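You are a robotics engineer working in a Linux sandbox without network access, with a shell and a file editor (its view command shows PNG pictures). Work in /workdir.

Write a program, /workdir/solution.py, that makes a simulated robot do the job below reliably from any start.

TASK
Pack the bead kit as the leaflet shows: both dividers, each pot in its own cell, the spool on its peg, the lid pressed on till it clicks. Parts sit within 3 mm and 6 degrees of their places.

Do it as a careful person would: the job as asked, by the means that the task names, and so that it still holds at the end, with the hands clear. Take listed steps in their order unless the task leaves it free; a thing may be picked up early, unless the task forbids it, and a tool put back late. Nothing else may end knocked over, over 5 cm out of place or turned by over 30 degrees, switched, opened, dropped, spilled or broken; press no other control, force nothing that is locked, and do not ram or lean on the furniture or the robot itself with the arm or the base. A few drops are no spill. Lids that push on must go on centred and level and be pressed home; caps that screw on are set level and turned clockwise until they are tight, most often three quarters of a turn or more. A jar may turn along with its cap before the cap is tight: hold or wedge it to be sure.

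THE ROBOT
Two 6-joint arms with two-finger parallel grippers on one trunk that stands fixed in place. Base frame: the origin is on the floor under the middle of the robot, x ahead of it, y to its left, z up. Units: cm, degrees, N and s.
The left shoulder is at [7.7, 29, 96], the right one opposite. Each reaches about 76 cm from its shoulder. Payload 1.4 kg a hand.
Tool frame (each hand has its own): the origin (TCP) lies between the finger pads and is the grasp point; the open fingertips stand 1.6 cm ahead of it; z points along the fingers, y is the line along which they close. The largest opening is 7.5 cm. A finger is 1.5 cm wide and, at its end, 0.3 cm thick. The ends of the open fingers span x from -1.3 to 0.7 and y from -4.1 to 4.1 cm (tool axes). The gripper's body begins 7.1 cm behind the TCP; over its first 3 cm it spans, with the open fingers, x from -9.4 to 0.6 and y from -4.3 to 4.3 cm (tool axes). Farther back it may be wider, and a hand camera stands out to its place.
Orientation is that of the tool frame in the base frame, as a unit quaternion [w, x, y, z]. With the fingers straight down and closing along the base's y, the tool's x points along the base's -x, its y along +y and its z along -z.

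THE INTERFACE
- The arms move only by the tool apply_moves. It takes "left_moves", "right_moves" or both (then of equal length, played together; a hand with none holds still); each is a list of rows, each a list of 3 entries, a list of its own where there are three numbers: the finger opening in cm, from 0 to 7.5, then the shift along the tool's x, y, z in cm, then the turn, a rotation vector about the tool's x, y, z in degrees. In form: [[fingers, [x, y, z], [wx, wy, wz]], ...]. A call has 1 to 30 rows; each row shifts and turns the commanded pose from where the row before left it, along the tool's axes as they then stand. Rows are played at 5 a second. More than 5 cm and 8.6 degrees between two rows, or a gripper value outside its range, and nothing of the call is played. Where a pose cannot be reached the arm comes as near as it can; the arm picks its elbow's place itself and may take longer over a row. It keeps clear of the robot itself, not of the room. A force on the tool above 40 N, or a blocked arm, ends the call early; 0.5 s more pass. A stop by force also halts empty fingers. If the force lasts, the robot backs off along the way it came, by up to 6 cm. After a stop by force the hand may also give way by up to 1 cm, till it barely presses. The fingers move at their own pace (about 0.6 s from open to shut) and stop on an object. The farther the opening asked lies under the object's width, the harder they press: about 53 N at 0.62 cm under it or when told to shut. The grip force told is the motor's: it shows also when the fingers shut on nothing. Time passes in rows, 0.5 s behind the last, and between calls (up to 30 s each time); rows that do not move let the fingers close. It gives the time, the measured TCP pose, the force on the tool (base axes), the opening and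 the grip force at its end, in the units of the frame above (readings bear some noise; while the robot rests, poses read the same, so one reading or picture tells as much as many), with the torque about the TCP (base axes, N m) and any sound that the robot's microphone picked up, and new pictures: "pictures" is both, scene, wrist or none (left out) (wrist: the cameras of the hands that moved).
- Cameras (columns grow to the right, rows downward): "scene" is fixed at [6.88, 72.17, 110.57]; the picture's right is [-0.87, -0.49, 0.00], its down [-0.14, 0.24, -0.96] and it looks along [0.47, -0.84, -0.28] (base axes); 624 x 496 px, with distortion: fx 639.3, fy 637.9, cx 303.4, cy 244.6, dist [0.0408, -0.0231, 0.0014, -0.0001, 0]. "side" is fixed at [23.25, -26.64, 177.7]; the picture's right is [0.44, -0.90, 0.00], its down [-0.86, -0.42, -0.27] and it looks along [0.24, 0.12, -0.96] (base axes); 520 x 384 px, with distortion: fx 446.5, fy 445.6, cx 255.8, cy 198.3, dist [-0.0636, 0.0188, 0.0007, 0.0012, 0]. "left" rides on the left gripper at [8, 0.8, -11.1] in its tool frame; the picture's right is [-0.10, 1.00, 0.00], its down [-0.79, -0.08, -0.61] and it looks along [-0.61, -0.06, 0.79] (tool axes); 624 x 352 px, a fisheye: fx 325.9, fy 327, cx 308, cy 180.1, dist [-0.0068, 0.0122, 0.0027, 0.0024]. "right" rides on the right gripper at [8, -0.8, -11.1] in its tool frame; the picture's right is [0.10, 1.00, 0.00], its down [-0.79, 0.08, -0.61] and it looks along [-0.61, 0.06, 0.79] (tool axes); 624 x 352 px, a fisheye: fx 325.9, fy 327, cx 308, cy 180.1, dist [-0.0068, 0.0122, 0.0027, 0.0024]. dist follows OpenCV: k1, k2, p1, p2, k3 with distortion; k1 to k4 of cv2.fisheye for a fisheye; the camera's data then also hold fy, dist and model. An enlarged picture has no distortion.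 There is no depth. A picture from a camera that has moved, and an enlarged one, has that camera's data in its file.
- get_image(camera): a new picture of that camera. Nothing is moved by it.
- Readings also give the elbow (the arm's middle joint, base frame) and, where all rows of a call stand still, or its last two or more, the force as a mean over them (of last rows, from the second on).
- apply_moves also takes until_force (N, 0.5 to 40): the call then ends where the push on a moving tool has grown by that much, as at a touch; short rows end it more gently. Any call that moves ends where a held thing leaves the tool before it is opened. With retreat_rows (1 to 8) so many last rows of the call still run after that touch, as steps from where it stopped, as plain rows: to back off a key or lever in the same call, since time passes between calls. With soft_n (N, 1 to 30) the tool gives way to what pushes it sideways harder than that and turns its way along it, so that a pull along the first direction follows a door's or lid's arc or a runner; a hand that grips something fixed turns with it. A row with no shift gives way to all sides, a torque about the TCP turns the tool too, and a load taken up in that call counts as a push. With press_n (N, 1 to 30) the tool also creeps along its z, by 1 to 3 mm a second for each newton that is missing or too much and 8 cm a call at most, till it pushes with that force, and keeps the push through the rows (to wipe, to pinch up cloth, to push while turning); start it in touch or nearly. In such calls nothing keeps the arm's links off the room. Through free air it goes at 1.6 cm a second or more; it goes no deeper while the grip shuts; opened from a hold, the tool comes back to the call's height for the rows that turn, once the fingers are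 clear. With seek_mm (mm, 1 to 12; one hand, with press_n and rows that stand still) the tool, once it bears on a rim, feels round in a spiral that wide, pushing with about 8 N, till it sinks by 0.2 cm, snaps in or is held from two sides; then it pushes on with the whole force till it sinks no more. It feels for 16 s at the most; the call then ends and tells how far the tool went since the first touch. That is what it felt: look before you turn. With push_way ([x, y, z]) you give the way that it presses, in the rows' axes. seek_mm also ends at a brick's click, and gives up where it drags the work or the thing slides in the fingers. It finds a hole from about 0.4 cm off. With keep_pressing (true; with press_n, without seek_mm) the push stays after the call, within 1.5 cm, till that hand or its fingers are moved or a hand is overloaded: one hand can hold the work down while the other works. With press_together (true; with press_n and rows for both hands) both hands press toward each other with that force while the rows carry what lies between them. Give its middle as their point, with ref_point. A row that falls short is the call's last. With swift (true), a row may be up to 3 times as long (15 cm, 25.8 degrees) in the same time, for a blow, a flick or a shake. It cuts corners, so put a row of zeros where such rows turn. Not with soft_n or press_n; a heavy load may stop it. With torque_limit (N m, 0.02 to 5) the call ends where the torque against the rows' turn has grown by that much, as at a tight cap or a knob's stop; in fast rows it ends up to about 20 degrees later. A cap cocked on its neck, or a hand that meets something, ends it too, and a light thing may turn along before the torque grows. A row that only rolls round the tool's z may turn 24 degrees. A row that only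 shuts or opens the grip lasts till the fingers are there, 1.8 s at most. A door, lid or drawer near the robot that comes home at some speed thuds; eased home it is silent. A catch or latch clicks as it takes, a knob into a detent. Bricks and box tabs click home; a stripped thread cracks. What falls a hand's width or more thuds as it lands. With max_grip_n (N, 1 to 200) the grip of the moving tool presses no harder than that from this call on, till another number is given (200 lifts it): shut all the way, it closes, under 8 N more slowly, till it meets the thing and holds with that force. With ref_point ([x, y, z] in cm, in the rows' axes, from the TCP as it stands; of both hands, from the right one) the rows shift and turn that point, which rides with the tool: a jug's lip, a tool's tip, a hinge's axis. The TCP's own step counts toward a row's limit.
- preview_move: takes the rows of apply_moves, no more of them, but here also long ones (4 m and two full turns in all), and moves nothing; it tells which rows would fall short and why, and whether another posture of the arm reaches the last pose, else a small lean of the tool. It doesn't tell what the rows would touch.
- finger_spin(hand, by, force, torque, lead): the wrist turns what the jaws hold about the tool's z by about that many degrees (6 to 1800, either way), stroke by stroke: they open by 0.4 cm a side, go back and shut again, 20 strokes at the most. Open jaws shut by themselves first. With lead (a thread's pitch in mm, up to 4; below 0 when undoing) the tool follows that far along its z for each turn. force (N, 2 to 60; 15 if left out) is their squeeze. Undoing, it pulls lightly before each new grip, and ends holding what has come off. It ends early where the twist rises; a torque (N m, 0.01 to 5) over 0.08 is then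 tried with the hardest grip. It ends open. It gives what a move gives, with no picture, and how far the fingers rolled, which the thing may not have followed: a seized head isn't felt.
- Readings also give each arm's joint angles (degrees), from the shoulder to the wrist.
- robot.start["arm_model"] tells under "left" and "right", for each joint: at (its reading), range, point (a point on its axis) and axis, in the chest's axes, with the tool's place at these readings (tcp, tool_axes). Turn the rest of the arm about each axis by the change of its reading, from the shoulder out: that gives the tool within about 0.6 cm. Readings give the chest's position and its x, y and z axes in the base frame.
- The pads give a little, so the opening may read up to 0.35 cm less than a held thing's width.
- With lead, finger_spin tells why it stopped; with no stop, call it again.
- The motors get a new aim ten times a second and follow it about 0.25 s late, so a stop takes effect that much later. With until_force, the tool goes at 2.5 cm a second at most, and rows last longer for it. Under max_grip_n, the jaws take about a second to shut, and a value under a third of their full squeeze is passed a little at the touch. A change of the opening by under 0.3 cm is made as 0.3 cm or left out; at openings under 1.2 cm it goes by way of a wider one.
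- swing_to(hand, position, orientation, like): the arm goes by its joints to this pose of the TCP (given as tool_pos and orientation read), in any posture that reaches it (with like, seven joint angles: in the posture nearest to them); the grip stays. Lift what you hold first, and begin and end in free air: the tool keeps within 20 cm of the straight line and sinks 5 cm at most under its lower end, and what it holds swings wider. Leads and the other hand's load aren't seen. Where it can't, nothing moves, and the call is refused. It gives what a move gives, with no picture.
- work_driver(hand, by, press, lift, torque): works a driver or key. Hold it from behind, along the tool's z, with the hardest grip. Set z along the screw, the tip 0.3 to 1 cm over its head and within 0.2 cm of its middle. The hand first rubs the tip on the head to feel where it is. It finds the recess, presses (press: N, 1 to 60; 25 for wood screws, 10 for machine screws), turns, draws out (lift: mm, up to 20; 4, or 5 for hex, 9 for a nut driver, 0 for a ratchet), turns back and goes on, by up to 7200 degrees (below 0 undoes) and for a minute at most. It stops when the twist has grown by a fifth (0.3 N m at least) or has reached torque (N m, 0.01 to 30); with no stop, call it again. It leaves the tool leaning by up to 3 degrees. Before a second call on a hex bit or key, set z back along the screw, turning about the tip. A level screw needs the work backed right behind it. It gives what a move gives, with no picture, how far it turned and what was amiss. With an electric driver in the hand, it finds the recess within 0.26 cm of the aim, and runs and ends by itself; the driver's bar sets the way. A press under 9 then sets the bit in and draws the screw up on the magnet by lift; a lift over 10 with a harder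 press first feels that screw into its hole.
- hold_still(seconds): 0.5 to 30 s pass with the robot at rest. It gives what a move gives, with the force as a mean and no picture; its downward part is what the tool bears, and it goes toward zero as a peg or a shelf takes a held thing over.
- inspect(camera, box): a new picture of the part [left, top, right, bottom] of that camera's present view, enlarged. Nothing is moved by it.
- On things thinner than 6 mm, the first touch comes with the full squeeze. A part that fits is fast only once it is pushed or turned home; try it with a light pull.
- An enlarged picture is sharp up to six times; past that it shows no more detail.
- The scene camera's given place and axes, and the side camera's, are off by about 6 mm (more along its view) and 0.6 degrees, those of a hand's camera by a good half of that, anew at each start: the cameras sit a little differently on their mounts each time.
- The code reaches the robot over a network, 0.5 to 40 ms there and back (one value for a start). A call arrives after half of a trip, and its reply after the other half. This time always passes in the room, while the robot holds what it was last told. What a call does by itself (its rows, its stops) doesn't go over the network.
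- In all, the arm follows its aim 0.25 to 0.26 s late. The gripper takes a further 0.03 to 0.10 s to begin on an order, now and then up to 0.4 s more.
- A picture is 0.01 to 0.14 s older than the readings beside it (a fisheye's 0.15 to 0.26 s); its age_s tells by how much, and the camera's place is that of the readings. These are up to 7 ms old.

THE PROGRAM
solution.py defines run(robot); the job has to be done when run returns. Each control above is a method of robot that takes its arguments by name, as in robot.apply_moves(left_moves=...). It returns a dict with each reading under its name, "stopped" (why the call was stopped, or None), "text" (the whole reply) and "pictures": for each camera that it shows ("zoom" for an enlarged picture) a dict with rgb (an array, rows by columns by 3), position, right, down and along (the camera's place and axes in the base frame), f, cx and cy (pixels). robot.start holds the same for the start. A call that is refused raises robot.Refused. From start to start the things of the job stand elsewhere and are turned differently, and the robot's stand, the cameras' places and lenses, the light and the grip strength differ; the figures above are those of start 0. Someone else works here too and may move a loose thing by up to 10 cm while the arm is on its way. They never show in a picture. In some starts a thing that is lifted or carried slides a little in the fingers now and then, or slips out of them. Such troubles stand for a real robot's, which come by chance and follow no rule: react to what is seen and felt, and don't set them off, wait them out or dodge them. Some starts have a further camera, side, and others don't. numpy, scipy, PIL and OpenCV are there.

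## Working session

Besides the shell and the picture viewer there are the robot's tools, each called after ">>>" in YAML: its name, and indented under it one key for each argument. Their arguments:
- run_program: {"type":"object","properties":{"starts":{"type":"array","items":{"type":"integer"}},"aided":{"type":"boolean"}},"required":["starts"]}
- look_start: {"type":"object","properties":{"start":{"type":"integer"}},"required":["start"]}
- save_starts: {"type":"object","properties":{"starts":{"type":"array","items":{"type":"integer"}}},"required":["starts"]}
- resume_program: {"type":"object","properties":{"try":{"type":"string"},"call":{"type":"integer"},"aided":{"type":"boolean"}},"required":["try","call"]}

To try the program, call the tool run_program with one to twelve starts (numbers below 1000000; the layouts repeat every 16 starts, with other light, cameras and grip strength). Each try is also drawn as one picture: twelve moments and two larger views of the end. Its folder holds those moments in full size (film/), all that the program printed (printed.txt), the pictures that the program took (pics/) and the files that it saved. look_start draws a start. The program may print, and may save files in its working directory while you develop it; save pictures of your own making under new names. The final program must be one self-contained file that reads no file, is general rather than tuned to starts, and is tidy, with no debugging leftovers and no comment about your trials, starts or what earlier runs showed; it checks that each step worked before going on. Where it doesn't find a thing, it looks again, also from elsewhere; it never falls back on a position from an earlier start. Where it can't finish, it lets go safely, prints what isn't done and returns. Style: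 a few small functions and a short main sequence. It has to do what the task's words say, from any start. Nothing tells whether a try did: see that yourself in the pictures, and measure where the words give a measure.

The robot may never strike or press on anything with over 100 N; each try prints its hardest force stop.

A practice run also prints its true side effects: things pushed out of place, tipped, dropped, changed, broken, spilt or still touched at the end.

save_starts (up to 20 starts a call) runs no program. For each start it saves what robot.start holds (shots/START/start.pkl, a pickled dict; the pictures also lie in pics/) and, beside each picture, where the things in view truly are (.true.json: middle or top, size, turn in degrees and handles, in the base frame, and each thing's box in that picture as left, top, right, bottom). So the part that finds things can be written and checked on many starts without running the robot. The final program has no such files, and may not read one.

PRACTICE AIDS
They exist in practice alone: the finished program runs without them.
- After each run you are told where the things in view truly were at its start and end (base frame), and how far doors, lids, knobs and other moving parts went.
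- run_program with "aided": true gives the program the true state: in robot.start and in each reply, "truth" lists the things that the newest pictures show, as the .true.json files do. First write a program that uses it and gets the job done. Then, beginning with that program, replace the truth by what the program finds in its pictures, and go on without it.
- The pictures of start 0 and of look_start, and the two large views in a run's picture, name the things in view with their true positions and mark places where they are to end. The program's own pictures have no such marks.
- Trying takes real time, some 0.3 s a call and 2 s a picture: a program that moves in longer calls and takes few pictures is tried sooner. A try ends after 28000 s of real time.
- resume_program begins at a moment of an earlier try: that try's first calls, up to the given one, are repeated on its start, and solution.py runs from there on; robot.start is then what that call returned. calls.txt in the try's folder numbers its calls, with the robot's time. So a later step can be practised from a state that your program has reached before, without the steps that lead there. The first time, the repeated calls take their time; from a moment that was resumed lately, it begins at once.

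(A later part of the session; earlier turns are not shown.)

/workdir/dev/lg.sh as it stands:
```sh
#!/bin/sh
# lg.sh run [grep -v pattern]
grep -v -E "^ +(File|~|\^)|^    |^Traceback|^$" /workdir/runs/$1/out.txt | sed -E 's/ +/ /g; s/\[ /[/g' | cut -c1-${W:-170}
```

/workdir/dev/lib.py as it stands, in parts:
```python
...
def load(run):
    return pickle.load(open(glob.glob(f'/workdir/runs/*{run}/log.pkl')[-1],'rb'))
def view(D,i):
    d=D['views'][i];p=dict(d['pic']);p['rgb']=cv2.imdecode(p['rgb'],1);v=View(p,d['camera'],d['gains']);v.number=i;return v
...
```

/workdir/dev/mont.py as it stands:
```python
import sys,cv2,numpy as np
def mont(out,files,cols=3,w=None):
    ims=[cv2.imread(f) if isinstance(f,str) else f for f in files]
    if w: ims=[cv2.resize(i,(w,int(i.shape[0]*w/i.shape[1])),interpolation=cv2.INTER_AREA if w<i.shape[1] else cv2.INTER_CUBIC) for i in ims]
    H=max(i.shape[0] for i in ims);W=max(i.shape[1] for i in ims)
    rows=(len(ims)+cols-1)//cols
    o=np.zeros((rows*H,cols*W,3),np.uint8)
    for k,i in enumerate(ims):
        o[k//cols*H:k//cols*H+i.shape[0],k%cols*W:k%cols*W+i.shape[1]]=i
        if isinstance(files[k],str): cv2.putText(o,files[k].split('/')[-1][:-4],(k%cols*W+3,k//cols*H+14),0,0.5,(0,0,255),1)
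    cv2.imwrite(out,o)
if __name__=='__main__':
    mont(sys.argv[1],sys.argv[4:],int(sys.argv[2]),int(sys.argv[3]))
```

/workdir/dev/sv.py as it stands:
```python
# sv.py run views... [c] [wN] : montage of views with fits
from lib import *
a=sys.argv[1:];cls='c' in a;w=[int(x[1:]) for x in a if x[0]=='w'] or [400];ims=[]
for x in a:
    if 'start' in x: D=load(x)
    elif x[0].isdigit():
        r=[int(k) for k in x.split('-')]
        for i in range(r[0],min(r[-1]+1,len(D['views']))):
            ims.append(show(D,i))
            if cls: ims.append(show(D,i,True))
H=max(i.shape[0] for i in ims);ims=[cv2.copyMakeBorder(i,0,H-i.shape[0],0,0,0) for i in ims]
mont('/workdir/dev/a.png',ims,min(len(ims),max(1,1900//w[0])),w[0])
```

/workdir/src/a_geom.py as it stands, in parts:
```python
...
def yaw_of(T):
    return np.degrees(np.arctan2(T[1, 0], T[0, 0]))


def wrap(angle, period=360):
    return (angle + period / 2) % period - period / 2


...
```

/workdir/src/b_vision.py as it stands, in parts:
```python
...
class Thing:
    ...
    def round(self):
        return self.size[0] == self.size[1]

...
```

>>> run_program:
  starts: [37,54,46,47,49,42,34,36,43,45]
  aided: true

```text
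start 37: the program ran to its end; ended at 2580 s after 1245 calls; force stops 0; side effects: none; picture: runs/022_start37/film.png
truly, at the start (base frame, cm): purple bead case middle [49.6, 4.3, 75.5], turned -15.0 degrees; long divider middle [46.7, 33.5, 75.8], turned -90.0 degrees; short divider middle [51.7, 33.5, 75.8], turned -90.0 degrees; pink bead pot middle [50.6, -19.9, 76.1], turned 101.0 degrees; yellow bead pot middle [56.0, -29.3, 76.1], turned 41.0 degrees; blue bead pot middle [48.9, -10.3, 76.1], turned -66.0 degrees; orange bead pot middle [70.3, 13.7, 76.1], turned 39.0 degrees; elastic cord spool middle [61.8, -10.4, 76.0], turned -160.0 degrees; clear case lid middle [69.7, 40.5, 76.7], turned 73.0 degrees; gift box middle [50.2, 65.5, 76.0], turned -90.0 degrees
truly, at the end (base frame, cm): purple bead case middle [49.6, 4.3, 75.5], turned -15.0 degrees; long divider middle [46.7, 33.5, 75.8], turned -90.0 degrees; short divider middle [51.7, 33.5, 75.8], turned -90.0 degrees; pink bead pot middle [50.6, -19.9, 76.1], turned 101.0 degrees; yellow bead pot middle [56.0, -29.3, 76.1], turned 41.0 degrees; blue bead pot middle [48.9, -10.3, 76.1], turned -66.0 degrees; orange bead pot middle [70.3, 13.7, 76.1], turned 39.0 degrees; elastic cord spool middle [61.8, -10.4, 76.0], turned -160.0 degrees; clear case lid middle [69.7, 40.5, 76.7], turned 73.0 degrees
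take_stock: the views of the case disagree
take_stock: the views of the case disagree
take_stock: the views of the case disagree
take_stock: the views of the case disagree
take_stock: the views of the case disagree
take_stock: the views of the case disagree
take_stock: the views of the case disagree
take_stock: the views of the case disagree
take_stock: the views of the case disagree
take_stock: the views of the case disagree
take_stock: the views of the case disagree
take_stock: the views of the case disagree
take_stock: the views of the case disagree
take_stock: the views of the case disagree
take_stock: the views of the case disagree
take_stock: the views of the case disagree
take_stock: the views of the case disagree
take_stock: the views of the case disagree
take_stock: the views of the case disagree
take_stock: the views of the case disagree
Not packed: long divider, short divider, pink pot, yellow pot, blue pot, orange pot, spool, lid

start 54: the program ran to its end; ended at 1514 s after 973 calls; force stops 0; side effects: none; picture: runs/022_start54/film.png
truly, at the start (base frame, cm): purple bead case middle [53.2, 6.4, 75.5], turned 173.0 degrees; long divider middle [46.7, 28.5, 75.8], turned -90.0 degrees; short divider middle [51.7, 28.5, 75.8], turned -90.0 degrees; pink bead pot middle [71.5, 14.2, 76.1], turned -37.0 degrees; yellow bead pot middle [40.4, -11.7, 76.1], turned 43.0 degrees; blue bead pot middle [39.9, 2.8, 76.1], turned 112.0 degrees; orange bead pot middle [54.6, -17.4, 76.1], turned -3.0 degrees; elastic cord spool middle [49.9, -4.6, 76.0], turned -70.0 degrees; clear case lid middle [64.7, 36.5, 76.7], turned -118.0 degrees; gift box middle [50.2, 60.5, 76.0], turned -90.0 degrees
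truly, at the end (base frame, cm): purple bead case middle [45.1, -0.2, 75.5], turned 42.0 degrees; long divider middle [47.4, 1.8, 75.6], turned 42.0 degrees; short divider middle [47.4, 1.8, 75.6], turned 132.0 degrees; pink bead pot middle [43.8, 1.7, 76.5], turned -10.0 degrees; yellow bead pot middle [47.9, 5.1, 76.5], turned 26.0 degrees; blue bead pot middle [47.0, -1.6, 76.5], turned -38.0 degrees; orange bead pot middle [50.9, 1.7, 76.5], turned 25.0 degrees; elastic cord spool middle [41.3, -3.7, 76.4], turned -13.0 degrees; clear case lid middle [45.1, -0.2, 79.0], turned -138.0 degrees
g: the blue pot is not where it was held
g: the blue pot is not where it was held
g: the blue pot is not where it was held
The kit is packed and closed.

start 46: the program ran to its end; ended at 1040 s after 605 calls; force stops 0; side effects: none; picture: runs/022_start46/film.png
truly, at the start (base frame, cm): purple bead case middle [48.6, 4.4, 75.5], turned -90.0 degrees; long divider middle [46.7, 23.5, 75.8], turned -90.0 degrees; short divider middle [51.7, 23.5, 75.8], turned -90.0 degrees; pink bead pot middle [46.9, -19.1, 76.1], turned 151.0 degrees; yellow bead pot middle [49.5, -33.1, 76.1], turned -76.0 degrees; blue bead pot middle [67.5, -30.9, 76.1], turned 177.0 degrees; orange bead pot middle [51.4, -11.7, 76.1], turned -54.0 degrees; elastic cord spool middle [67.4, 1.4, 76.0], turned 95.0 degrees; clear case lid middle [65.6, 29.4, 76.7], turned -58.0 degrees; gift box middle [50.2, 55.5, 76.0], turned -90.0 degrees
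truly, at the end (base frame, cm): purple bead case middle [44.3, 2.0, 75.5], turned 58.0 degrees; long divider middle [45.9, 4.6, 75.6], turned -122.0 degrees; short divider middle [45.9, 4.6, 75.6], turned -32.0 degrees; pink bead pot middle [42.7, 3.4, 76.5], turned 178.0 degrees; yellow bead pot middle [45.4, 7.9, 76.5], turned -33.0 degrees; blue bead pot middle [46.1, 1.1, 76.5], turned -125.0 degrees; orange bead pot middle [49.1, 5.5, 76.5], turned -10.0 degrees; elastic cord spool middle [41.6, -2.4, 76.4], turned 133.0 degrees; clear case lid middle [44.3, 2.0, 79.0], turned 58.0 degrees; gift box middle [51.7, 53.9, 76.0], turned -89.0 degrees
g: stopped in row 4 (left hand): the held thing left the tool; the commanded pose is now the measured one
The kit is packed and closed.

start 47: the program ran to its end; ended at 1334 s after 726 calls; force stops 0; side effects: none; picture: runs/022_start47/film.png
truly, at the start (base frame, cm): purple bead case middle [47.5, 4.5, 75.5], turned 130.0 degrees; long divider middle [46.7, 28.5, 75.8], turned -90.0 degrees; short divider middle [51.7, 28.5, 75.8], turned -90.0 degrees; pink bead pot middle [64.3, 7.4, 76.1], turned 131.0 degrees; yellow bead pot middle [47.0, -32.2, 76.1], turned 101.0 degrees; blue bead pot middle [41.5, -25.8, 76.1], turned 101.0 degrees; orange bead pot middle [70.8, -4.5, 76.1], turned 35.0 degrees; elastic cord spool middle [53.9, -20.1, 76.0], turned -30.0 degrees; clear case lid middle [63.3, 37.6, 76.7], turned 102.0 degrees
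truly, at the end (base frame, cm): purple bead case middle [43.8, 1.6, 75.5], turned 59.0 degrees; long divider middle [45.3, 4.2, 75.6], turned 59.0 degrees; short divider middle [45.3, 4.2, 75.6], turned 149.0 degrees; pink bead pot middle [42.2, 3.3, 76.5], turned 130.0 degrees; yellow bead pot middle [44.9, 7.4, 76.5], turned 143.0 degrees; blue bead pot middle [45.9, 0.9, 76.5], turned 115.0 degrees; orange bead pot middle [48.6, 5.2, 76.5], turned 71.0 degrees; elastic cord spool middle [41.0, -2.7, 76.4], turned -2.0 degrees; clear case lid middle [45.5, -9.2, 78.1], turned 38.0 degrees
g: stopped in row 5 (right hand): the held thing left the tool; the commanded pose is now the measured one
take_stock: the case is not where it was
take_stock: the case is not where it was
take_stock: the case is not where it was
take_stock: the case is not where it was
take_stock: the case is not where it was
take_stock: the case is not where it was
take_stock: the case is not where it was
take_stock: the case is not where it was
take_stock: the case is not where it was
take_stock: the case is not where it was
take_stock: the case is not where it was
take_stock: the case is not where it was
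Not packed: lid

start 49: the program ran to its end; ended at 853 s after 508 calls; force stops 0; side effects: none; picture: runs/022_start49/film.png
truly, at the start (base frame, cm): purple bead case middle [36.9, -11.7, 75.5], turned 76.0 degrees; long divider middle [36.7, 23.5, 75.8], turned -90.0 degrees; short divider middle [41.7, 23.5, 75.8], turned -90.0 degrees; pink bead pot middle [57.1, 0.9, 76.1], turned -141.0 degrees; yellow bead pot middle [37.4, -33.6, 76.1], turned -118.0 degrees; blue bead pot middle [57.9, -31.2, 76.1], turned -150.0 degrees; orange bead pot middle [47.7, -11.1, 76.1], turned -103.0 degrees; elastic cord spool middle [43.1, 7.8, 76.0], turned -77.0 degrees; clear case lid middle [54.5, 25.7, 76.7], turned 72.0 degrees
truly, at the end (base frame, cm): purple bead case middle [36.5, -4.7, 75.5], turned 46.0 degrees; long divider middle [38.6, -2.6, 75.6], turned -134.0 degrees; short divider middle [38.6, -2.6, 75.6], turned -44.0 degrees; pink bead pot middle [35.2, -2.8, 76.5], turned -160.0 degrees; yellow bead pot middle [38.9, 1.0, 76.5], turned -11.0 degrees; blue bead pot middle [38.3, -6.0, 76.5], turned -149.0 degrees; orange bead pot middle [42.1, -2.4, 76.5], turned -134.0 degrees; elastic cord spool middle [32.9, -8.4, 76.4], turned -137.0 degrees; clear case lid middle [36.5, -4.7, 79.0], turned -134.0 degrees; gift box middle [40.2, 55.5, 76.0], turned -90.0 degrees
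The kit is packed and closed.

start 42: the program ran to its end; ended at 1030 s after 593 calls; force stops 0; side effects: none; picture: runs/022_start42/film.png
truly, at the start (base frame, cm): purple bead case middle [62.8, 6.5, 75.5], turned 73.0 degrees; long divider middle [41.7, 23.5, 75.8], turned -90.0 degrees; short divider middle [46.7, 23.5, 75.8], turned -90.0 degrees; pink bead pot middle [52.4, -16.8, 76.1], turned -94.0 degrees; yellow bead pot middle [35.7, -19.1, 76.1], turned -1.0 degrees; blue bead pot middle [47.4, -24.3, 76.1], turned -17.0 degrees; orange bead pot middle [38.2, -2.1, 76.1], turned 6.0 degrees; elastic cord spool middle [50.7, 3.9, 76.0], turned 21.0 degrees; clear case lid middle [61.9, 30.8, 76.7], turned 5.0 degrees; gift box middle [45.2, 55.5, 76.0], turned -90.0 degrees
truly, at the end (base frame, cm): purple bead case middle [40.8, 1.5, 75.5], turned 55.0 degrees; long divider middle [42.6, 4.0, 75.6], turned -125.0 degrees; short divider middle [42.6, 3.9, 75.6], turned -35.0 degrees; pink bead pot middle [39.3, 3.2, 76.5], turned -54.0 degrees; yellow bead pot middle [42.4, 7.3, 76.5], turned 22.0 degrees; blue bead pot middle [42.8, 0.4, 76.5], turned 52.0 degrees; orange bead pot middle [45.8, 4.8, 76.5], turned -30.0 degrees; elastic cord spool middle [37.8, -2.7, 76.4], turned 16.0 degrees; clear case lid middle [40.8, 1.5, 79.0], turned -126.0 degrees; gift box middle [45.2, 55.5, 76.0], turned -90.0 degrees
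take_stock: the views of the case disagree
The kit is packed and closed.

start 34: the program ran to its end; ended at 1380 s after 775 calls; force stops 0; side effects: none; picture: runs/022_start34/film.png
truly, at the start (base frame, cm): purple bead case middle [56.8, -10.8, 75.5], turned -26.0 degrees; long divider middle [41.7, 23.5, 75.8], turned -90.0 degrees; short divider middle [46.7, 23.5, 75.8], turned -90.0 degrees; pink bead pot middle [36.6, 8.0, 76.1], turned 14.0 degrees; yellow bead pot middle [39.4, -7.8, 76.1], turned -10.0 degrees; blue bead pot middle [41.5, -31.4, 76.1], turned 163.0 degrees; orange bead pot middle [39.1, -16.8, 76.1], turned -151.0 degrees; elastic cord spool middle [44.8, 2.3, 76.0], turned 24.0 degrees; clear case lid middle [61.4, 11.7, 76.7], turned 172.0 degrees
truly, at the end (base frame, cm): purple bead case middle [40.0, 1.4, 75.5], turned 55.0 degrees; long divider middle [41.8, 3.9, 75.6], turned -125.0 degrees; short divider middle [41.8, 3.9, 75.6], turned -35.0 degrees; pink bead pot middle [38.4, 3.0, 76.5], turned 84.0 degrees; yellow bead pot middle [41.4, 7.1, 76.5], turned 15.0 degrees; blue bead pot middle [42.1, 0.4, 76.5], turned 129.0 degrees; orange bead pot middle [45.0, 4.7, 76.5], turned -170.0 degrees; elastic cord spool middle [37.0, -2.8, 76.4], turned 22.0 degrees; clear case lid middle [40.0, 1.4, 79.0], turned 55.0 degrees; gift box middle [45.2, 55.5, 76.0], turned -90.0 degrees
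take_stock: the views of the case disagree
take_stock: the views of the case disagree
g: the views of the case disagree
The kit is packed and closed.

start 36: the program ran to its end; ended at 1020 s after 756 calls; force stops 0; side effects: none; picture: runs/022_start36/film.png
truly, at the start (base frame, cm): purple bead case middle [37.9, 5.5, 75.5], turned 140.0 degrees; long divider middle [36.7, 33.5, 75.8], turned -90.0 degrees; short divider middle [41.7, 33.5, 75.8], turned -90.0 degrees; pink bead pot middle [49.0, -24.4, 76.1], turned 25.0 degrees; yellow bead pot middle [56.0, 14.3, 76.1], turned -85.0 degrees; blue bead pot middle [52.1, 6.8, 76.1], turned -29.0 degrees; orange bead pot middle [56.8, -12.6, 76.1], turned 47.0 degrees; elastic cord spool middle [53.4, -4.7, 76.0], turned 8.0 degrees; clear case lid middle [52.2, 32.5, 76.7], turned 91.0 degrees
truly, at the end (base frame, cm): purple bead case middle [43.2, -5.9, 75.5], turned -139.0 degrees; long divider middle [40.9, -7.8, 75.6], turned -139.0 degrees; short divider middle [41.0, -7.8, 75.6], turned 131.0 degrees; pink bead pot middle [44.2, -7.8, 76.5], turned 35.0 degrees; yellow bead pot middle [40.3, -11.1, 76.5], turned -123.0 degrees; blue bead pot middle [41.5, -4.4, 76.5], turned -47.0 degrees; orange bead pot middle [37.5, -7.8, 76.5], turned 13.0 degrees; elastic cord spool middle [47.0, -2.5, 76.4], turned 30.0 degrees; clear case lid middle [43.2, -5.9, 79.0], turned -139.0 degrees
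The kit is packed and closed.

start 43: the program ran to its end; ended at 906 s after 545 calls; force stops 0; side effects: none; picture: runs/022_start43/film.png
truly, at the start (base frame, cm): purple bead case middle [38.9, -3.5, 75.5], turned -172.0 degrees; long divider middle [36.7, 28.5, 75.8], turned -90.0 degrees; short divider middle [41.7, 28.5, 75.8], turned -90.0 degrees; pink bead pot middle [35.7, 9.2, 76.1], turned -143.0 degrees; yellow bead pot middle [46.8, -18.9, 76.1], turned 164.0 degrees; blue bead pot middle [60.3, -6.0, 76.1], turned -97.0 degrees; orange bead pot middle [30.3, -28.2, 76.1], turned 92.0 degrees; elastic cord spool middle [59.2, -24.2, 76.0], turned 113.0 degrees; clear case lid middle [55.4, 18.7, 76.7], turned 68.0 degrees
truly, at the end (base frame, cm): purple bead case middle [36.4, -2.0, 75.5], turned -140.0 degrees; long divider middle [34.2, -4.0, 75.6], turned 40.0 degrees; short divider middle [34.2, -3.9, 75.6], turned -50.0 degrees; pink bead pot middle [37.6, -4.0, 76.5], turned -163.0 degrees; yellow bead pot middle [33.6, -7.4, 76.5], turned -172.0 degrees; blue bead pot middle [34.6, -0.6, 76.5], turned -77.0 degrees; orange bead pot middle [30.8, -3.9, 76.5], turned 175.0 degrees; elastic cord spool middle [40.4, 1.3, 76.4], turned 149.0 degrees; clear case lid middle [36.4, -2.0, 79.0], turned 40.0 degrees; gift box middle [40.2, 60.5, 76.0], turned -90.0 degrees
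g: stopped in row 3 (right hand): the held thing left the tool; the commanded pose is now the measured one
The kit is packed and closed.

start 45: the program ran to its end; ended at 1094 s after 649 calls; force stops 0; side effects: none; picture: runs/022_start45/film.png
truly, at the start (base frame, cm): purple bead case middle [35.4, -2.7, 75.5], turned -179.0 degrees; long divider middle [36.7, 28.5, 75.8], turned -90.0 degrees; short divider middle [41.7, 28.5, 75.8], turned -90.0 degrees; pink bead pot middle [31.8, -25.4, 76.1], turned -16.0 degrees; yellow bead pot middle [41.8, -15.0, 76.1], turned 137.0 degrees; blue bead pot middle [61.0, 12.2, 76.1], turned 130.0 degrees; orange bead pot middle [34.2, -14.4, 76.1], turned -57.0 degrees; elastic cord spool middle [57.3, -20.6, 76.0], turned -174.0 degrees; clear case lid middle [54.0, 30.0, 76.7], turned 119.0 degrees; gift box middle [40.2, 60.5, 76.0], turned -90.0 degrees
truly, at the end (base frame, cm): purple bead case middle [37.1, -1.6, 75.5], turned -136.0 degrees; long divider middle [35.0, -3.7, 75.6], turned 43.0 degrees; short divider middle [35.0, -3.7, 75.6], turned -46.0 degrees; pink bead pot middle [38.4, -3.4, 76.5], turned 13.0 degrees; yellow bead pot middle [34.8, -7.2, 76.5], turned 160.0 degrees; blue bead pot middle [35.2, -0.2, 76.5], turned 54.0 degrees; orange bead pot middle [31.7, -3.8, 76.5], turned -13.0 degrees; elastic cord spool middle [40.8, 2.0, 76.4], turned -147.0 degrees; clear case lid middle [37.1, -1.6, 79.0], turned 44.0 degrees; gift box middle [40.2, 60.5, 76.0], turned -90.0 degrees
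g: the left arm fell short
g: the left arm fell short
The kit is packed and closed.
```

```bash
cd /workdir; W=200 dev/lg.sh 022_start37 | head -34 | cut -c1-200; echo; W=200 dev/lg.sh 022_start42 | head -28| cut -c1-200; echo;  W=200 dev/lg.sh 022_start34 | grep -E 'calibrate|offsets|TROUBLE|tips' | cut -c1-200
```

```text
 39 c17 v5 case [50.30 4.30 74.00 0.00 0.00 0.00] 0.44
 52 c23 v7 tips 20 [7.90 0.68 -10.85 -28.39 -31.29 91.89]
 69 c30 v9 tips 20 [7.98 -0.71 -11.12 -30.51 -27.56 81.16]
 84 c36 v11 calibrate left [50.23 3.13 74.29 -0.75 -2.82 -13.90] 0.97
 88 c39 v13 calibrate left [49.56 4.03 73.92 -0.16 -0.34 -13.89] 0.86
 95 c42 v15 calibrate left [49.49 4.09 73.89 -0.13 0.17 -14.50] 0.96
 100 c45 v17 calibrate left [49.59 3.96 73.51 -0.12 0.15 -14.44] 0.91
 110 c50 v19 calibrate right [50.51 7.62 75.72 -1.89 -2.75 -16.94] 0.55
 114 c53 v21 calibrate right [51.34 6.20 75.79 4.18 -3.91 -16.02] 0.82
 114 c53 v21 offsets [-1.39 0.41 0.10 2.46 -0.44 -1.17 -0.23 0.29 0.70 5.71 1.72 -3.10 -0.26] rms 0.58 max 1.90
 122 c57 v23 calibrate right [50.04 4.49 73.95 -0.82 0.12 -13.59] 0.80
 122 c57 v23 offsets [-1.32 0.26 0.30 2.39 -0.44 -1.32 -0.30 0.30 0.96 5.40 1.58 -2.89 -0.19] rms 0.74 max 2.01
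 133 c61 v25 calibrate right [49.78 4.77 74.06 -3.29 0.09 -14.38] 0.73
 133 c61 v25 offsets [-1.30 0.07 0.63 2.27 -0.44 -1.60 -0.24 0.31 2.25 3.87 1.66 -2.57 -0.13] rms 1.96 max 11.08
 133 c61 v25 TROUBLE the views of the case disagree
 167 c79 v31 case [49.30 4.70 74.00 0.00 0.00 168.00] 0.60
 181 c85 v33 tips 20 [7.88 0.68 -10.81 -28.39 -31.29 91.89]
 197 c92 v35 tips 20 [7.89 -0.74 -10.98 -30.51 -27.56 81.16]
 212 c98 v37 calibrate left [50.05 4.30 73.73 0.13 -0.06 -14.17] 0.96
 216 c101 v39 calibrate left [49.53 4.08 73.81 0.04 -0.19 -13.87] 0.87
 223 c104 v41 calibrate left [49.53 4.09 73.87 -0.17 0.29 -14.03] 0.95
 228 c107 v43 calibrate left [49.60 3.99 73.38 -0.14 0.31 -14.13] 0.98
 238 c112 v45 calibrate right [50.71 7.93 75.38 -3.72 4.09 163.11] 0.54
 242 c115 v47 calibrate right [51.40 6.33 75.69 4.37 -3.87 -16.09] 0.82
 242 c115 v47 offsets [-1.56 0.48 -0.12 2.58 -0.47 -1.07 -0.33 -0.05 0.74 6.21 1.86 -3.59 -0.34] rms 0.57 max 2.07
 251 c119 v49 calibrate right [50.36 4.26 73.85 -1.20 0.13 -13.30] 0.84
 251 c119 v49 offsets [-1.43 0.35 0.14 2.45 -0.46 -1.30 -0.15 0.20 0.95 5.48 1.69 -2.93 -0.29] rms 0.78 max 2.15
 261 c123 v51 calibrate right [49.78 4.95 73.85 -3.18 0.09 -14.24] 0.77
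 261 c123 v51 offsets [-1.48 0.22 0.54 2.25 -0.44 -1.69 -0.16 0.38 2.16 3.83 1.77 -2.65 -0.26] rms 1.94 max 10.75
 261 c123 v51 TROUBLE the views of the case disagree
 296 c141 v57 case [49.30 4.50 74.00 0.00 0.00 168.00] 0.60
 310 c147 v59 tips 20 [7.89 0.68 -10.83 -28.39 -31.29 91.89]
 326 c154 v61 tips 20 [7.89 -0.74 -10.98 -30.51 -27.56 81.16]
 342 c160 v63 calibrate left [50.09 4.32 73.71 0.14 0.05 -14.05] 0.97

 40 c17 v5 case [68.90 9.10 74.00 0.00 0.00 162.00] 0.44
 54 c23 v7 tips 20 [8.00 0.85 -10.79 -28.44 -31.28 91.81]
 70 c30 v9 tips 20 [8.52 -0.66 -11.31 -30.58 -27.62 81.13]
 85 c36 v11 calibrate left [66.91 8.52 73.22 -0.27 -1.59 163.55] 0.16
 89 c39 v13 calibrate left [62.14 1.61 74.22 6.30 1.19 163.96] 0.33
 94 c42 v15 calibrate left [69.00 5.21 70.78 18.89 6.41 153.26] 0.55
 100 c45 v17 calibrate left [63.93 10.73 74.38 -3.99 -0.75 163.22] 0.27
 109 c50 v19 calibrate right [58.95 5.64 75.33 0.66 -5.92 162.73] 0.35
 113 c53 v21 calibrate right [63.26 14.36 73.36 10.20 -1.77 -15.50] 0.33
 120 c56 v23 calibrate right [63.72 4.18 75.13 -1.40 -5.66 162.63] 0.39
 130 c60 v25 calibrate right [69.99 9.16 73.99 -0.92 -11.75 165.45] 0.44
 130 c60 v25 TROUBLE the views of the case disagree
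 163 c76 v31 case [64.10 6.30 74.00 0.00 0.00 69.00] 0.43
 176 c82 v33 tips 20 [8.00 0.85 -10.79 -28.44 -31.28 91.81]
 193 c89 v35 tips 20 [8.51 -0.66 -11.30 -30.58 -27.62 81.13]
 208 c95 v37 calibrate left [64.01 5.27 75.49 -2.98 -0.87 73.20] 0.96
 211 c98 v39 calibrate left [63.25 6.00 74.32 -0.81 -0.52 73.29] 0.96
 216 c101 v41 calibrate left [63.23 6.01 74.17 -1.08 -0.32 70.99] 0.91
 222 c104 v43 calibrate left [63.16 6.50 73.62 -0.01 -0.10 72.80] 0.96
 231 c109 v45 calibrate right [63.59 7.89 75.24 1.25 -3.18 71.75] 0.93
 231 c109 v45 offsets [-0.56 0.45 0.50 2.62 0.33 -1.38 -0.09 -0.67 0.39 2.97 0.89 -1.47 -0.17] rms 0.78 max 2.44
 235 c112 v47 calibrate right [63.32 6.26 73.89 -0.05 0.12 72.43] 0.79
 235 c112 v47 offsets [-0.41 0.40 0.51 2.63 0.32 -1.41 0.13 -0.77 0.38 3.08 1.00 -1.19 -0.15] rms 0.76 max 2.37
 240 c115 v49 calibrate right [63.24 6.63 74.17 0.76 -0.10 72.61] 0.90
 240 c115 v49 offsets [-0.56 0.40 0.47 2.67 0.31 -1.35 -0.18 -0.45 0.40 2.82 0.85 -1.72 -0.15] rms 0.87 max 2.39
 251 c119 v51 calibrate right [63.03 6.42 73.02 -0.09 0.54 72.83] 0.81
 251 c119 v51 offsets [-0.71 0.62 0.41 2.61 0.36 -1.29 -0.63 0.14 0.43 2.18 0.44 -2.34 -0.26] rms 0.92 max 2.68
 281 c134 v57 find case [62.62 6.48 73.74 0.00 0.00 72.97] 0.50

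 58 c24 v7 tips 20 [7.84 0.60 -10.58 -28.37 -31.31 91.73]
 74 c31 v9 tips 20 [8.47 -0.84 -11.20 -30.56 -27.69 81.04]
 90 c37 v11 calibrate left [56.27 -9.86 72.55 3.12 2.09 -29.48] 0.86
 94 c40 v13 calibrate left [56.53 -11.43 73.65 0.38 0.52 -29.17] 0.74
 99 c43 v15 calibrate left [56.69 -11.23 73.87 -0.18 -0.65 -26.81] 0.95
 105 c46 v17 calibrate left [56.57 -10.98 73.53 0.04 0.12 -26.03] 0.86
 114 c51 v19 calibrate right [58.19 -9.33 74.08 -3.56 -3.14 -28.67] 0.55
 119 c54 v21 calibrate right [58.21 -9.64 74.50 -6.61 -0.55 -26.77] 0.57
 126 c58 v23 calibrate right [57.19 -9.56 74.43 2.54 -1.64 -26.47] 0.90
 126 c58 v23 offsets [-0.62 0.28 0.07 -3.43 -0.97 3.12 -0.75 0.50 0.49 1.83 0.56 -1.34 -0.26] rms 0.77 max 2.08
 136 c62 v25 calibrate right [57.77 -10.48 74.20 -2.67 -0.72 -27.40] 0.81
 136 c62 v25 offsets [-0.71 0.15 0.31 -3.54 -0.99 2.95 -0.16 0.22 -0.34 3.10 0.85 -0.73 -0.21] rms 2.13 max 9.57
 136 c62 v25 TROUBLE the views of the case disagree
 183 c85 v33 tips 20 [7.83 0.60 -10.58 -28.37 -31.31 91.73]
 199 c92 v35 tips 20 [8.47 -0.83 -11.19 -30.56 -27.69 81.04]
 215 c98 v37 calibrate left [57.11 -10.89 73.78 0.10 0.12 -26.21] 0.88
 219 c101 v39 calibrate left [56.54 -11.42 73.68 0.26 0.48 -29.06] 0.74
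 224 c104 v41 calibrate left [56.72 -11.27 73.91 -0.18 -0.78 -26.98] 0.95
 231 c107 v43 calibrate left [56.56 -10.96 73.52 0.06 0.17 -26.03] 0.87
 240 c112 v45 calibrate right [57.63 -9.67 74.60 1.61 -2.34 -26.70] 0.73
 240 c112 v45 offsets [-0.64 0.37 0.07 -3.46 -0.92 3.15 -1.20 0.08 0.39 2.59 -0.01 -2.00 -0.28] rms 0.72 max 1.91
 244 c115 v47 calibrate right [57.60 -10.44 73.95 -7.95 2.94 -23.93] 0.51
 252 c119 v49 calibrate right [57.18 -10.83 73.83 -0.15 0.91 -25.75] 0.85
 252 c119 v49 offsets [-0.71 0.31 0.13 -3.48 -0.94 3.10 -1.07 0.34 0.40 2.10 0.22 -1.81 -0.25] rms 0.79 max 2.06
 262 c123 v51 calibrate right [57.87 -10.29 74.43 -2.37 -0.92 -27.29] 0.83
 262 c123 v51 offsets [-0.64 0.13 0.38 -3.57 -0.97 2.88 -0.31 -0.04 -0.14 3.17 0.66 -0.75 -0.18] rms 1.96 max 8.98
 262 c123 v51 TROUBLE the views of the case disagree
 309 c146 v59 tips 20 [7.83 0.60 -10.58 -28.37 -31.31 91.73]
 329 c157 v63 tips 35 [8.48 -0.84 -11.21 -30.56 -27.69 81.04]
 345 c163 v65 calibrate left [57.09 -10.90 73.83 0.13 0.06 -26.29] 0.88
 348 c166 v67 calibrate left [56.44 -11.39 73.70 0.42 0.51 -29.14] 0.72
 354 c169 v69 calibrate left [56.68 -11.25 73.91 -0.25 -0.62 -26.86] 0.95
 360 c172 v71 calibrate left [56.54 -11.03 73.62 0.04 0.04 -26.16] 0.87
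 369 c177 v73 calibrate right [57.62 -9.67 74.58 0.54 -2.25 -26.82] 0.75
 369 c177 v73 offsets [-0.93 0.25 -0.09 -3.19 -0.97 3.11 -2.04 0.18 0.33 2.06 -0.87 -3.05 -0.21] rms 0.78 max 2.55
 374 c180 v75 calibrate right [57.87 -10.46 74.22 -7.05 2.78 -23.15] 0.55
 381 c184 v77 calibrate right [57.29 -10.79 73.69 0.40 1.22 -25.54] 0.86
 381 c184 v77 offsets [-0.87 0.23 -0.05 -3.22 -0.98 3.09 -1.29 0.25 0.31 1.96 -0.01 -2.24 -0.21] rms 0.96 max 3.82
 392 c188 v79 calibrate right [58.16 -9.64 74.97 -3.42 13.71 146.40] 0.48
 547 c264 v90 calibrate left [40.97 3.49 73.76 0.65 -0.01 144.14] 0.98
 553 c268 v92 calibrate left [41.00 3.62 73.86 -0.00 0.49 144.41] 0.91
 561 c272 v94 calibrate left [41.02 3.44 73.79 -0.04 0.68 144.46] 0.87
 566 c275 v96 calibrate left [41.11 3.34 73.67 0.47 0.47 144.50] 0.90
 575 c280 v98 calibrate right [41.31 4.12 74.02 0.58 -0.50 144.60] 0.78
 575 c280 v98 offsets [-0.66 0.29 -0.40 -3.01 -0.88 3.02 -0.50 -0.08 1.03 2.04 0.41 -1.08 -0.20] rms 1.06 max 5.15
 580 c284 v100 calibrate right [41.20 3.88 73.94 1.50 -0.55 144.41] 0.95
 580 c284 v100 offsets [-0.59 0.26 -0.28 -3.09 -0.88 3.01 -0.11 0.05 1.69 1.38 0.77 -0.52 -0.19] rms 1.20 max 6.19
 587 c287 v102 calibrate right [47.18 -1.70 73.88 -0.46 0.51 143.74] 0.74
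 587 c287 v102 offsets [-0.68 0.31 -0.59 -2.83 -0.87 3.02 -0.26 0.35 0.40 2.13 0.62 -0.83 -0.21] rms 7.47 max 51.19
 597 c291 v104 calibrate right [47.34 -1.66 74.12 0.05 0.58 144.20] 0.95
 597 c291 v104 offsets [-0.77 0.14 -1.18 -2.18 -0.96 3.16 0.02 -0.54 -2.34 5.93 0.56 -0.83 -0.11] rms 9.90 max 52.04
 597 c291 v104 TROUBLE the views of the case disagree
 646 c313 v112 calibrate left [46.97 -1.82 73.80 0.54 -0.06 144.28] 0.97
 651 c316 v114 calibrate left [47.04 -1.68 73.87 0.17 -0.04 144.26] 0.76
 658 c320 v116 calibrate left [47.13 -1.74 73.89 -0.30 0.69 144.72] 0.93
 664 c323 v118 calibrate left [47.17 -1.86 73.63 0.49 0.43 144.70] 0.91
 674 c328 v120 calibrate right [47.26 -1.27 73.91 0.19 -0.33 144.78] 0.82
 674 c328 v120 offsets [-0.82 0.30 -0.33 -3.11 -0.93 3.00 -0.92 -0.01 0.57 2.25 0.25 -1.60 -0.19] rms 1.01 max 4.67
 678 c331 v122 calibrate right [47.38 -1.66 73.94 0.60 -1.27 144.42] 0.78
 678 c331 v122 offsets [-0.77 0.31 -0.33 -3.10 -0.93 2.98 -0.53 0.13 1.11 1.72 0.57 -1.13 -0.20] rms 1.10 max 5.65
 685 c334 v124 calibrate right [47.16 -1.51 73.90 0.12 0.49 144.05] 0.91
 685 c334 v124 offsets [-0.76 0.24 -0.19 -3.18 -0.94 2.94 -0.45 0.03 2.30 0.63 0.53 -1.02 -0.17] rms 1.07 max 5.48
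 695 c338 v126 calibrate right [47.55 -1.61 74.11 -0.07 0.64 144.21] 0.92
 695 c338 v126 offsets [-0.77 0.12 -0.15 -3.13 -0.96 2.94 -0.25 -0.24 1.07 2.16 0.68 -0.84 -0.12] rms 1.13 max 5.92
```

```bash
cd /workdir/dev; python3 sv.py 022_start37 19 21 23 25 022_start34 19 21 25 47 c w470
```

```text
(no output)
```

View /workdir/dev/a.png

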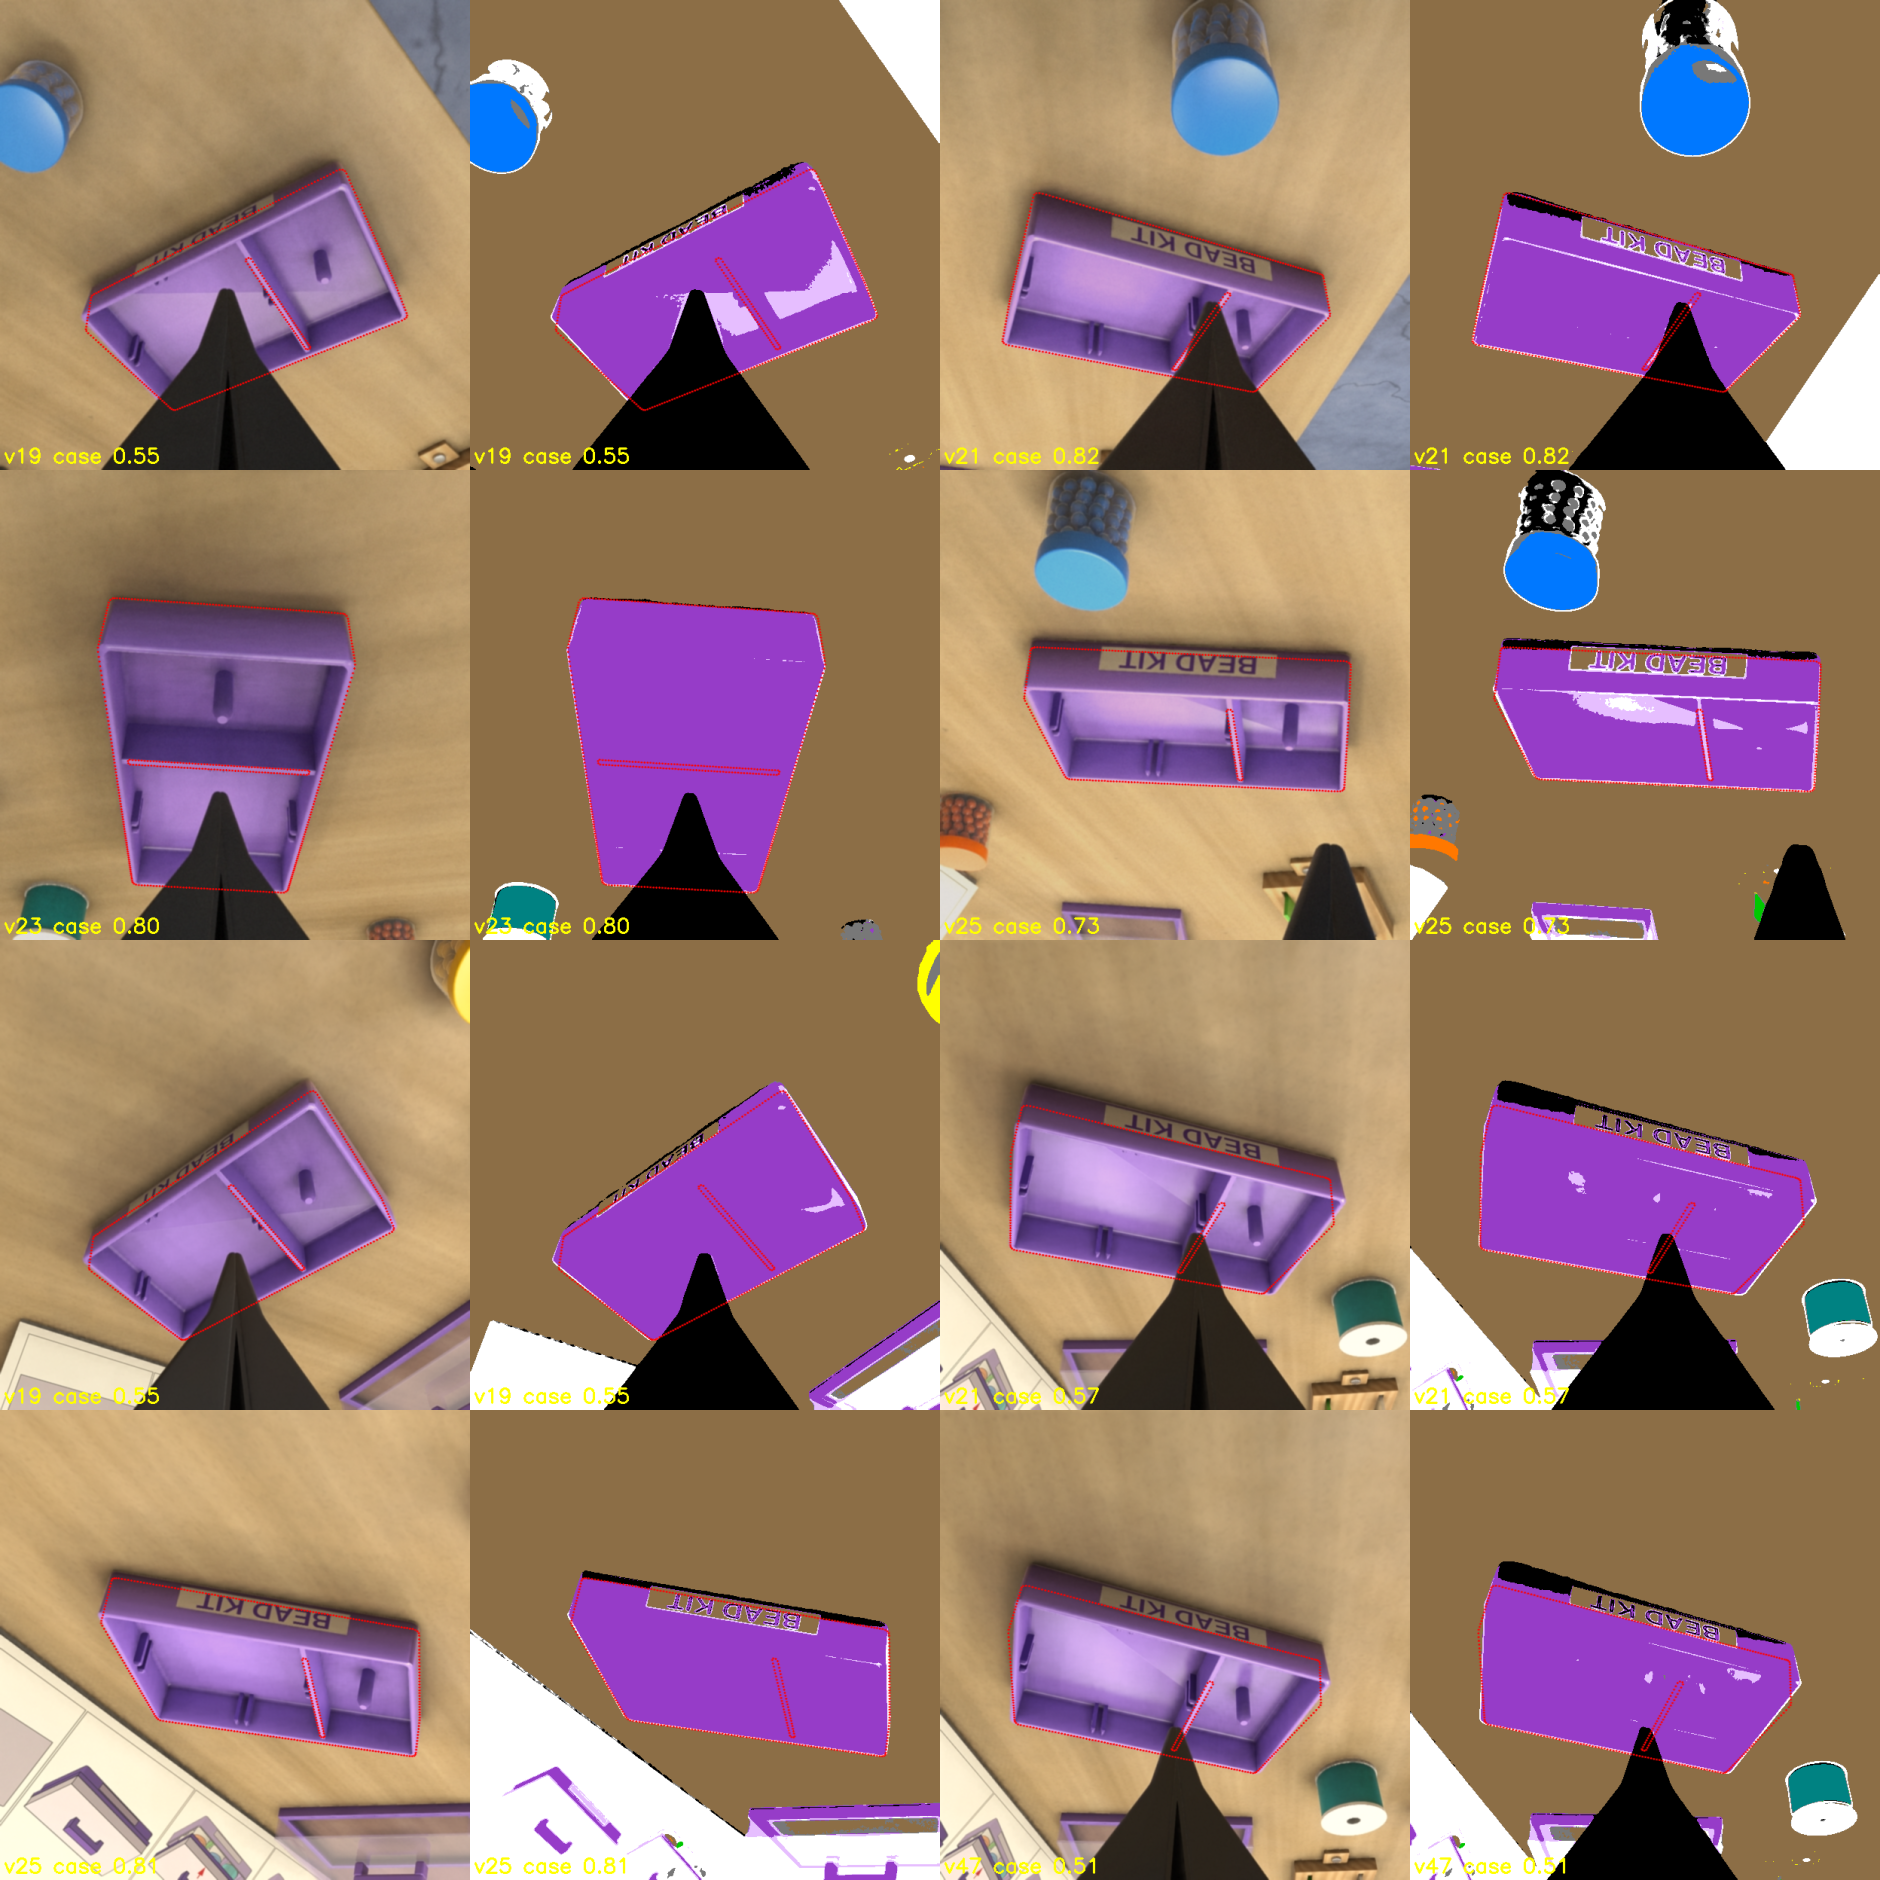

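```bash
cd /workdir/dev; cat > s8.py <<'E'
from lib import *
# collect calibration views of many runs
C=[]
for r in sorted(glob.glob('/workdir/runs/02[12]_start*/log.pkl')+glob.glob('/workdir/runs/019_start*/log.pkl')):
    D=pickle.load(open(r,'rb'));F=[f for f in D['fits'] if f['name']=='case' and f['args'][0][2]==3][:32]
    for a,b in zip(F[::2],F[1::2]):
        d=D['views'][a['view']];t=d['truth']['case']
        f=min((a,b),key=lambda f:abs(wrap(yaw_of(f['guess'])-t['yaw'])))
        C.append(dict(run=r.split('/')[-2],f=f,d=d,side=D['calls'][d['call']-1][1]['camera']))
pickle.dump(C,open('CAL.pkl','wb'));print(len(C))
D=load('022_start37')
for i,pts in((25,[(200,y) for y in range(160,200,3)]),):
    v=view(D,i);s=v.rgb.shape[1]/470;hsv=cv2.cvtColor(v.rgb,cv2.COLOR_RGB2HSV)
    for x in(100,330):
      for y in range(165,200,3): print(x,y,v.rgb[int(y*s),int(x*s)].round(),hsv[int(y*s),int(x*s)],v.colours[int(y*s),int(x*s)])
    print(v.rgb[int(440*s),int(390*s)],hsv[int(440*s),int(390*s)],D['views'][i]['gains'])
D=load('022_start34');v=view(D,21);s=v.rgb.shape[1]/470;hsv=cv2.cvtColor(v.rgb,cv2.COLOR_RGB2HSV)
for y in range(138,185,3): x=110;print(x,y,v.rgb[int(y*s),int(x*s)].round(),hsv[int(y*s),int(x*s)],v.colours[int(y*s),int(x*s)])
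print(D['views'][21]['gains'])
E
python3 s8.py
```

```text
328
100 165 [ 121.00   98.00   73.00] [  31.11    0.40  121.33] 3
100 168 [ 83.00  65.00  54.00] [ 21.99   0.34  82.63] 0
100 171 [ 58.00  39.00  47.00] [ 334.35    0.33   57.98] 0
100 174 [ 65.00  44.00  57.00] [ 320.95    0.32   64.77] 0
100 177 [ 68.00  46.00  61.00] [ 319.33    0.32   67.84] 0
100 180 [ 72.00  49.00  66.00] [ 316.30    0.32   72.43] 5
100 183 [ 79.00  53.00  75.00] [ 308.51    0.33   78.64] 5
100 186 [ 81.00  57.00  80.00] [ 301.75    0.30   80.84] 5
100 189 [ 90.00  62.00  90.00] [ 299.78    0.31   89.98] 5
100 192 [ 93.00  65.00  97.00] [ 292.68    0.33   96.76] 5
100 195 [ 100.00   70.00  105.00] [ 291.84    0.33  105.08] 5
100 198 [ 106.00   74.00  115.00] [ 287.80    0.36  114.52] 5
330 165 [ 169.00  140.00   99.00] [  35.58    0.42  168.66] 3
330 168 [ 164.00  136.00   96.00] [  35.61    0.41  163.62] 3
330 171 [ 149.00  122.00   86.00] [  34.45    0.42  148.79] 3
330 174 [ 131.00  105.00   75.00] [  32.03    0.42  130.74] 3
330 177 [ 113.00   92.00   67.00] [  32.94    0.41  113.00] 3
330 180 [ 69.00  54.00  46.00] [ 20.02   0.33  69.08] 0
330 183 [ 63.00  43.00  51.00] [ 335.33    0.31   62.84] 0
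330 186 [ 139.00  118.00   95.00] [  30.63    0.32  139.21] 3
330 189 [ 145.00  125.00   97.00] [  35.02    0.33  144.60] 3
330 192 [ 144.00  124.00   96.00] [  34.78    0.33  143.81] 3
330 195 [ 141.00  123.00   94.00] [  36.34    0.33  141.47] 3
330 198 [ 147.00  127.00   99.00] [  35.20    0.33  147.22] 3
[ 31.85  30.33  30.09] [  8.06   0.06  31.85] [ 0.89  0.87  0.85]
110 138 [ 107.00   88.00   63.00] [  33.18    0.41  107.33] 3
110 141 [ 87.00  70.00  51.00] [ 32.52   0.41  86.54] 3
110 144 [ 63.00  50.00  36.00] [ 30.24   0.42  62.62] 0
110 147 [ 51.00  38.00  31.00] [ 20.47   0.39  51.31] 0
110 150 [ 49.00  31.00  40.00] [ 329.85    0.36   48.67] 0
110 153 [ 54.00  36.00  46.00] [ 325.91    0.33   54.26] 0
110 156 [ 56.00  37.00  50.00] [ 320.47    0.34   56.34] 0
110 159 [ 61.00  41.00  54.00] [ 320.52    0.33   61.13] 0
110 162 [ 64.00  44.00  59.00] [ 316.48    0.32   64.42] 0
110 165 [ 71.00  48.00  67.00] [ 309.46    0.32   70.65] 5
110 168 [ 75.00  51.00  73.00] [ 303.95    0.32   74.86] 5
110 171 [ 76.00  52.00  77.00] [ 298.89    0.32   76.84] 5
110 174 [ 82.00  56.00  84.00] [ 294.68    0.33   84.33] 5
110 177 [ 84.00  58.00  87.00] [ 294.21    0.34   87.20] 5
110 180 [ 88.00  61.00  92.00] [ 293.06    0.33   91.55] 5
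110 183 [ 91.00  64.00  96.00] [ 290.74    0.33   95.64] 5
[ 1.02  1.00  0.95]
```

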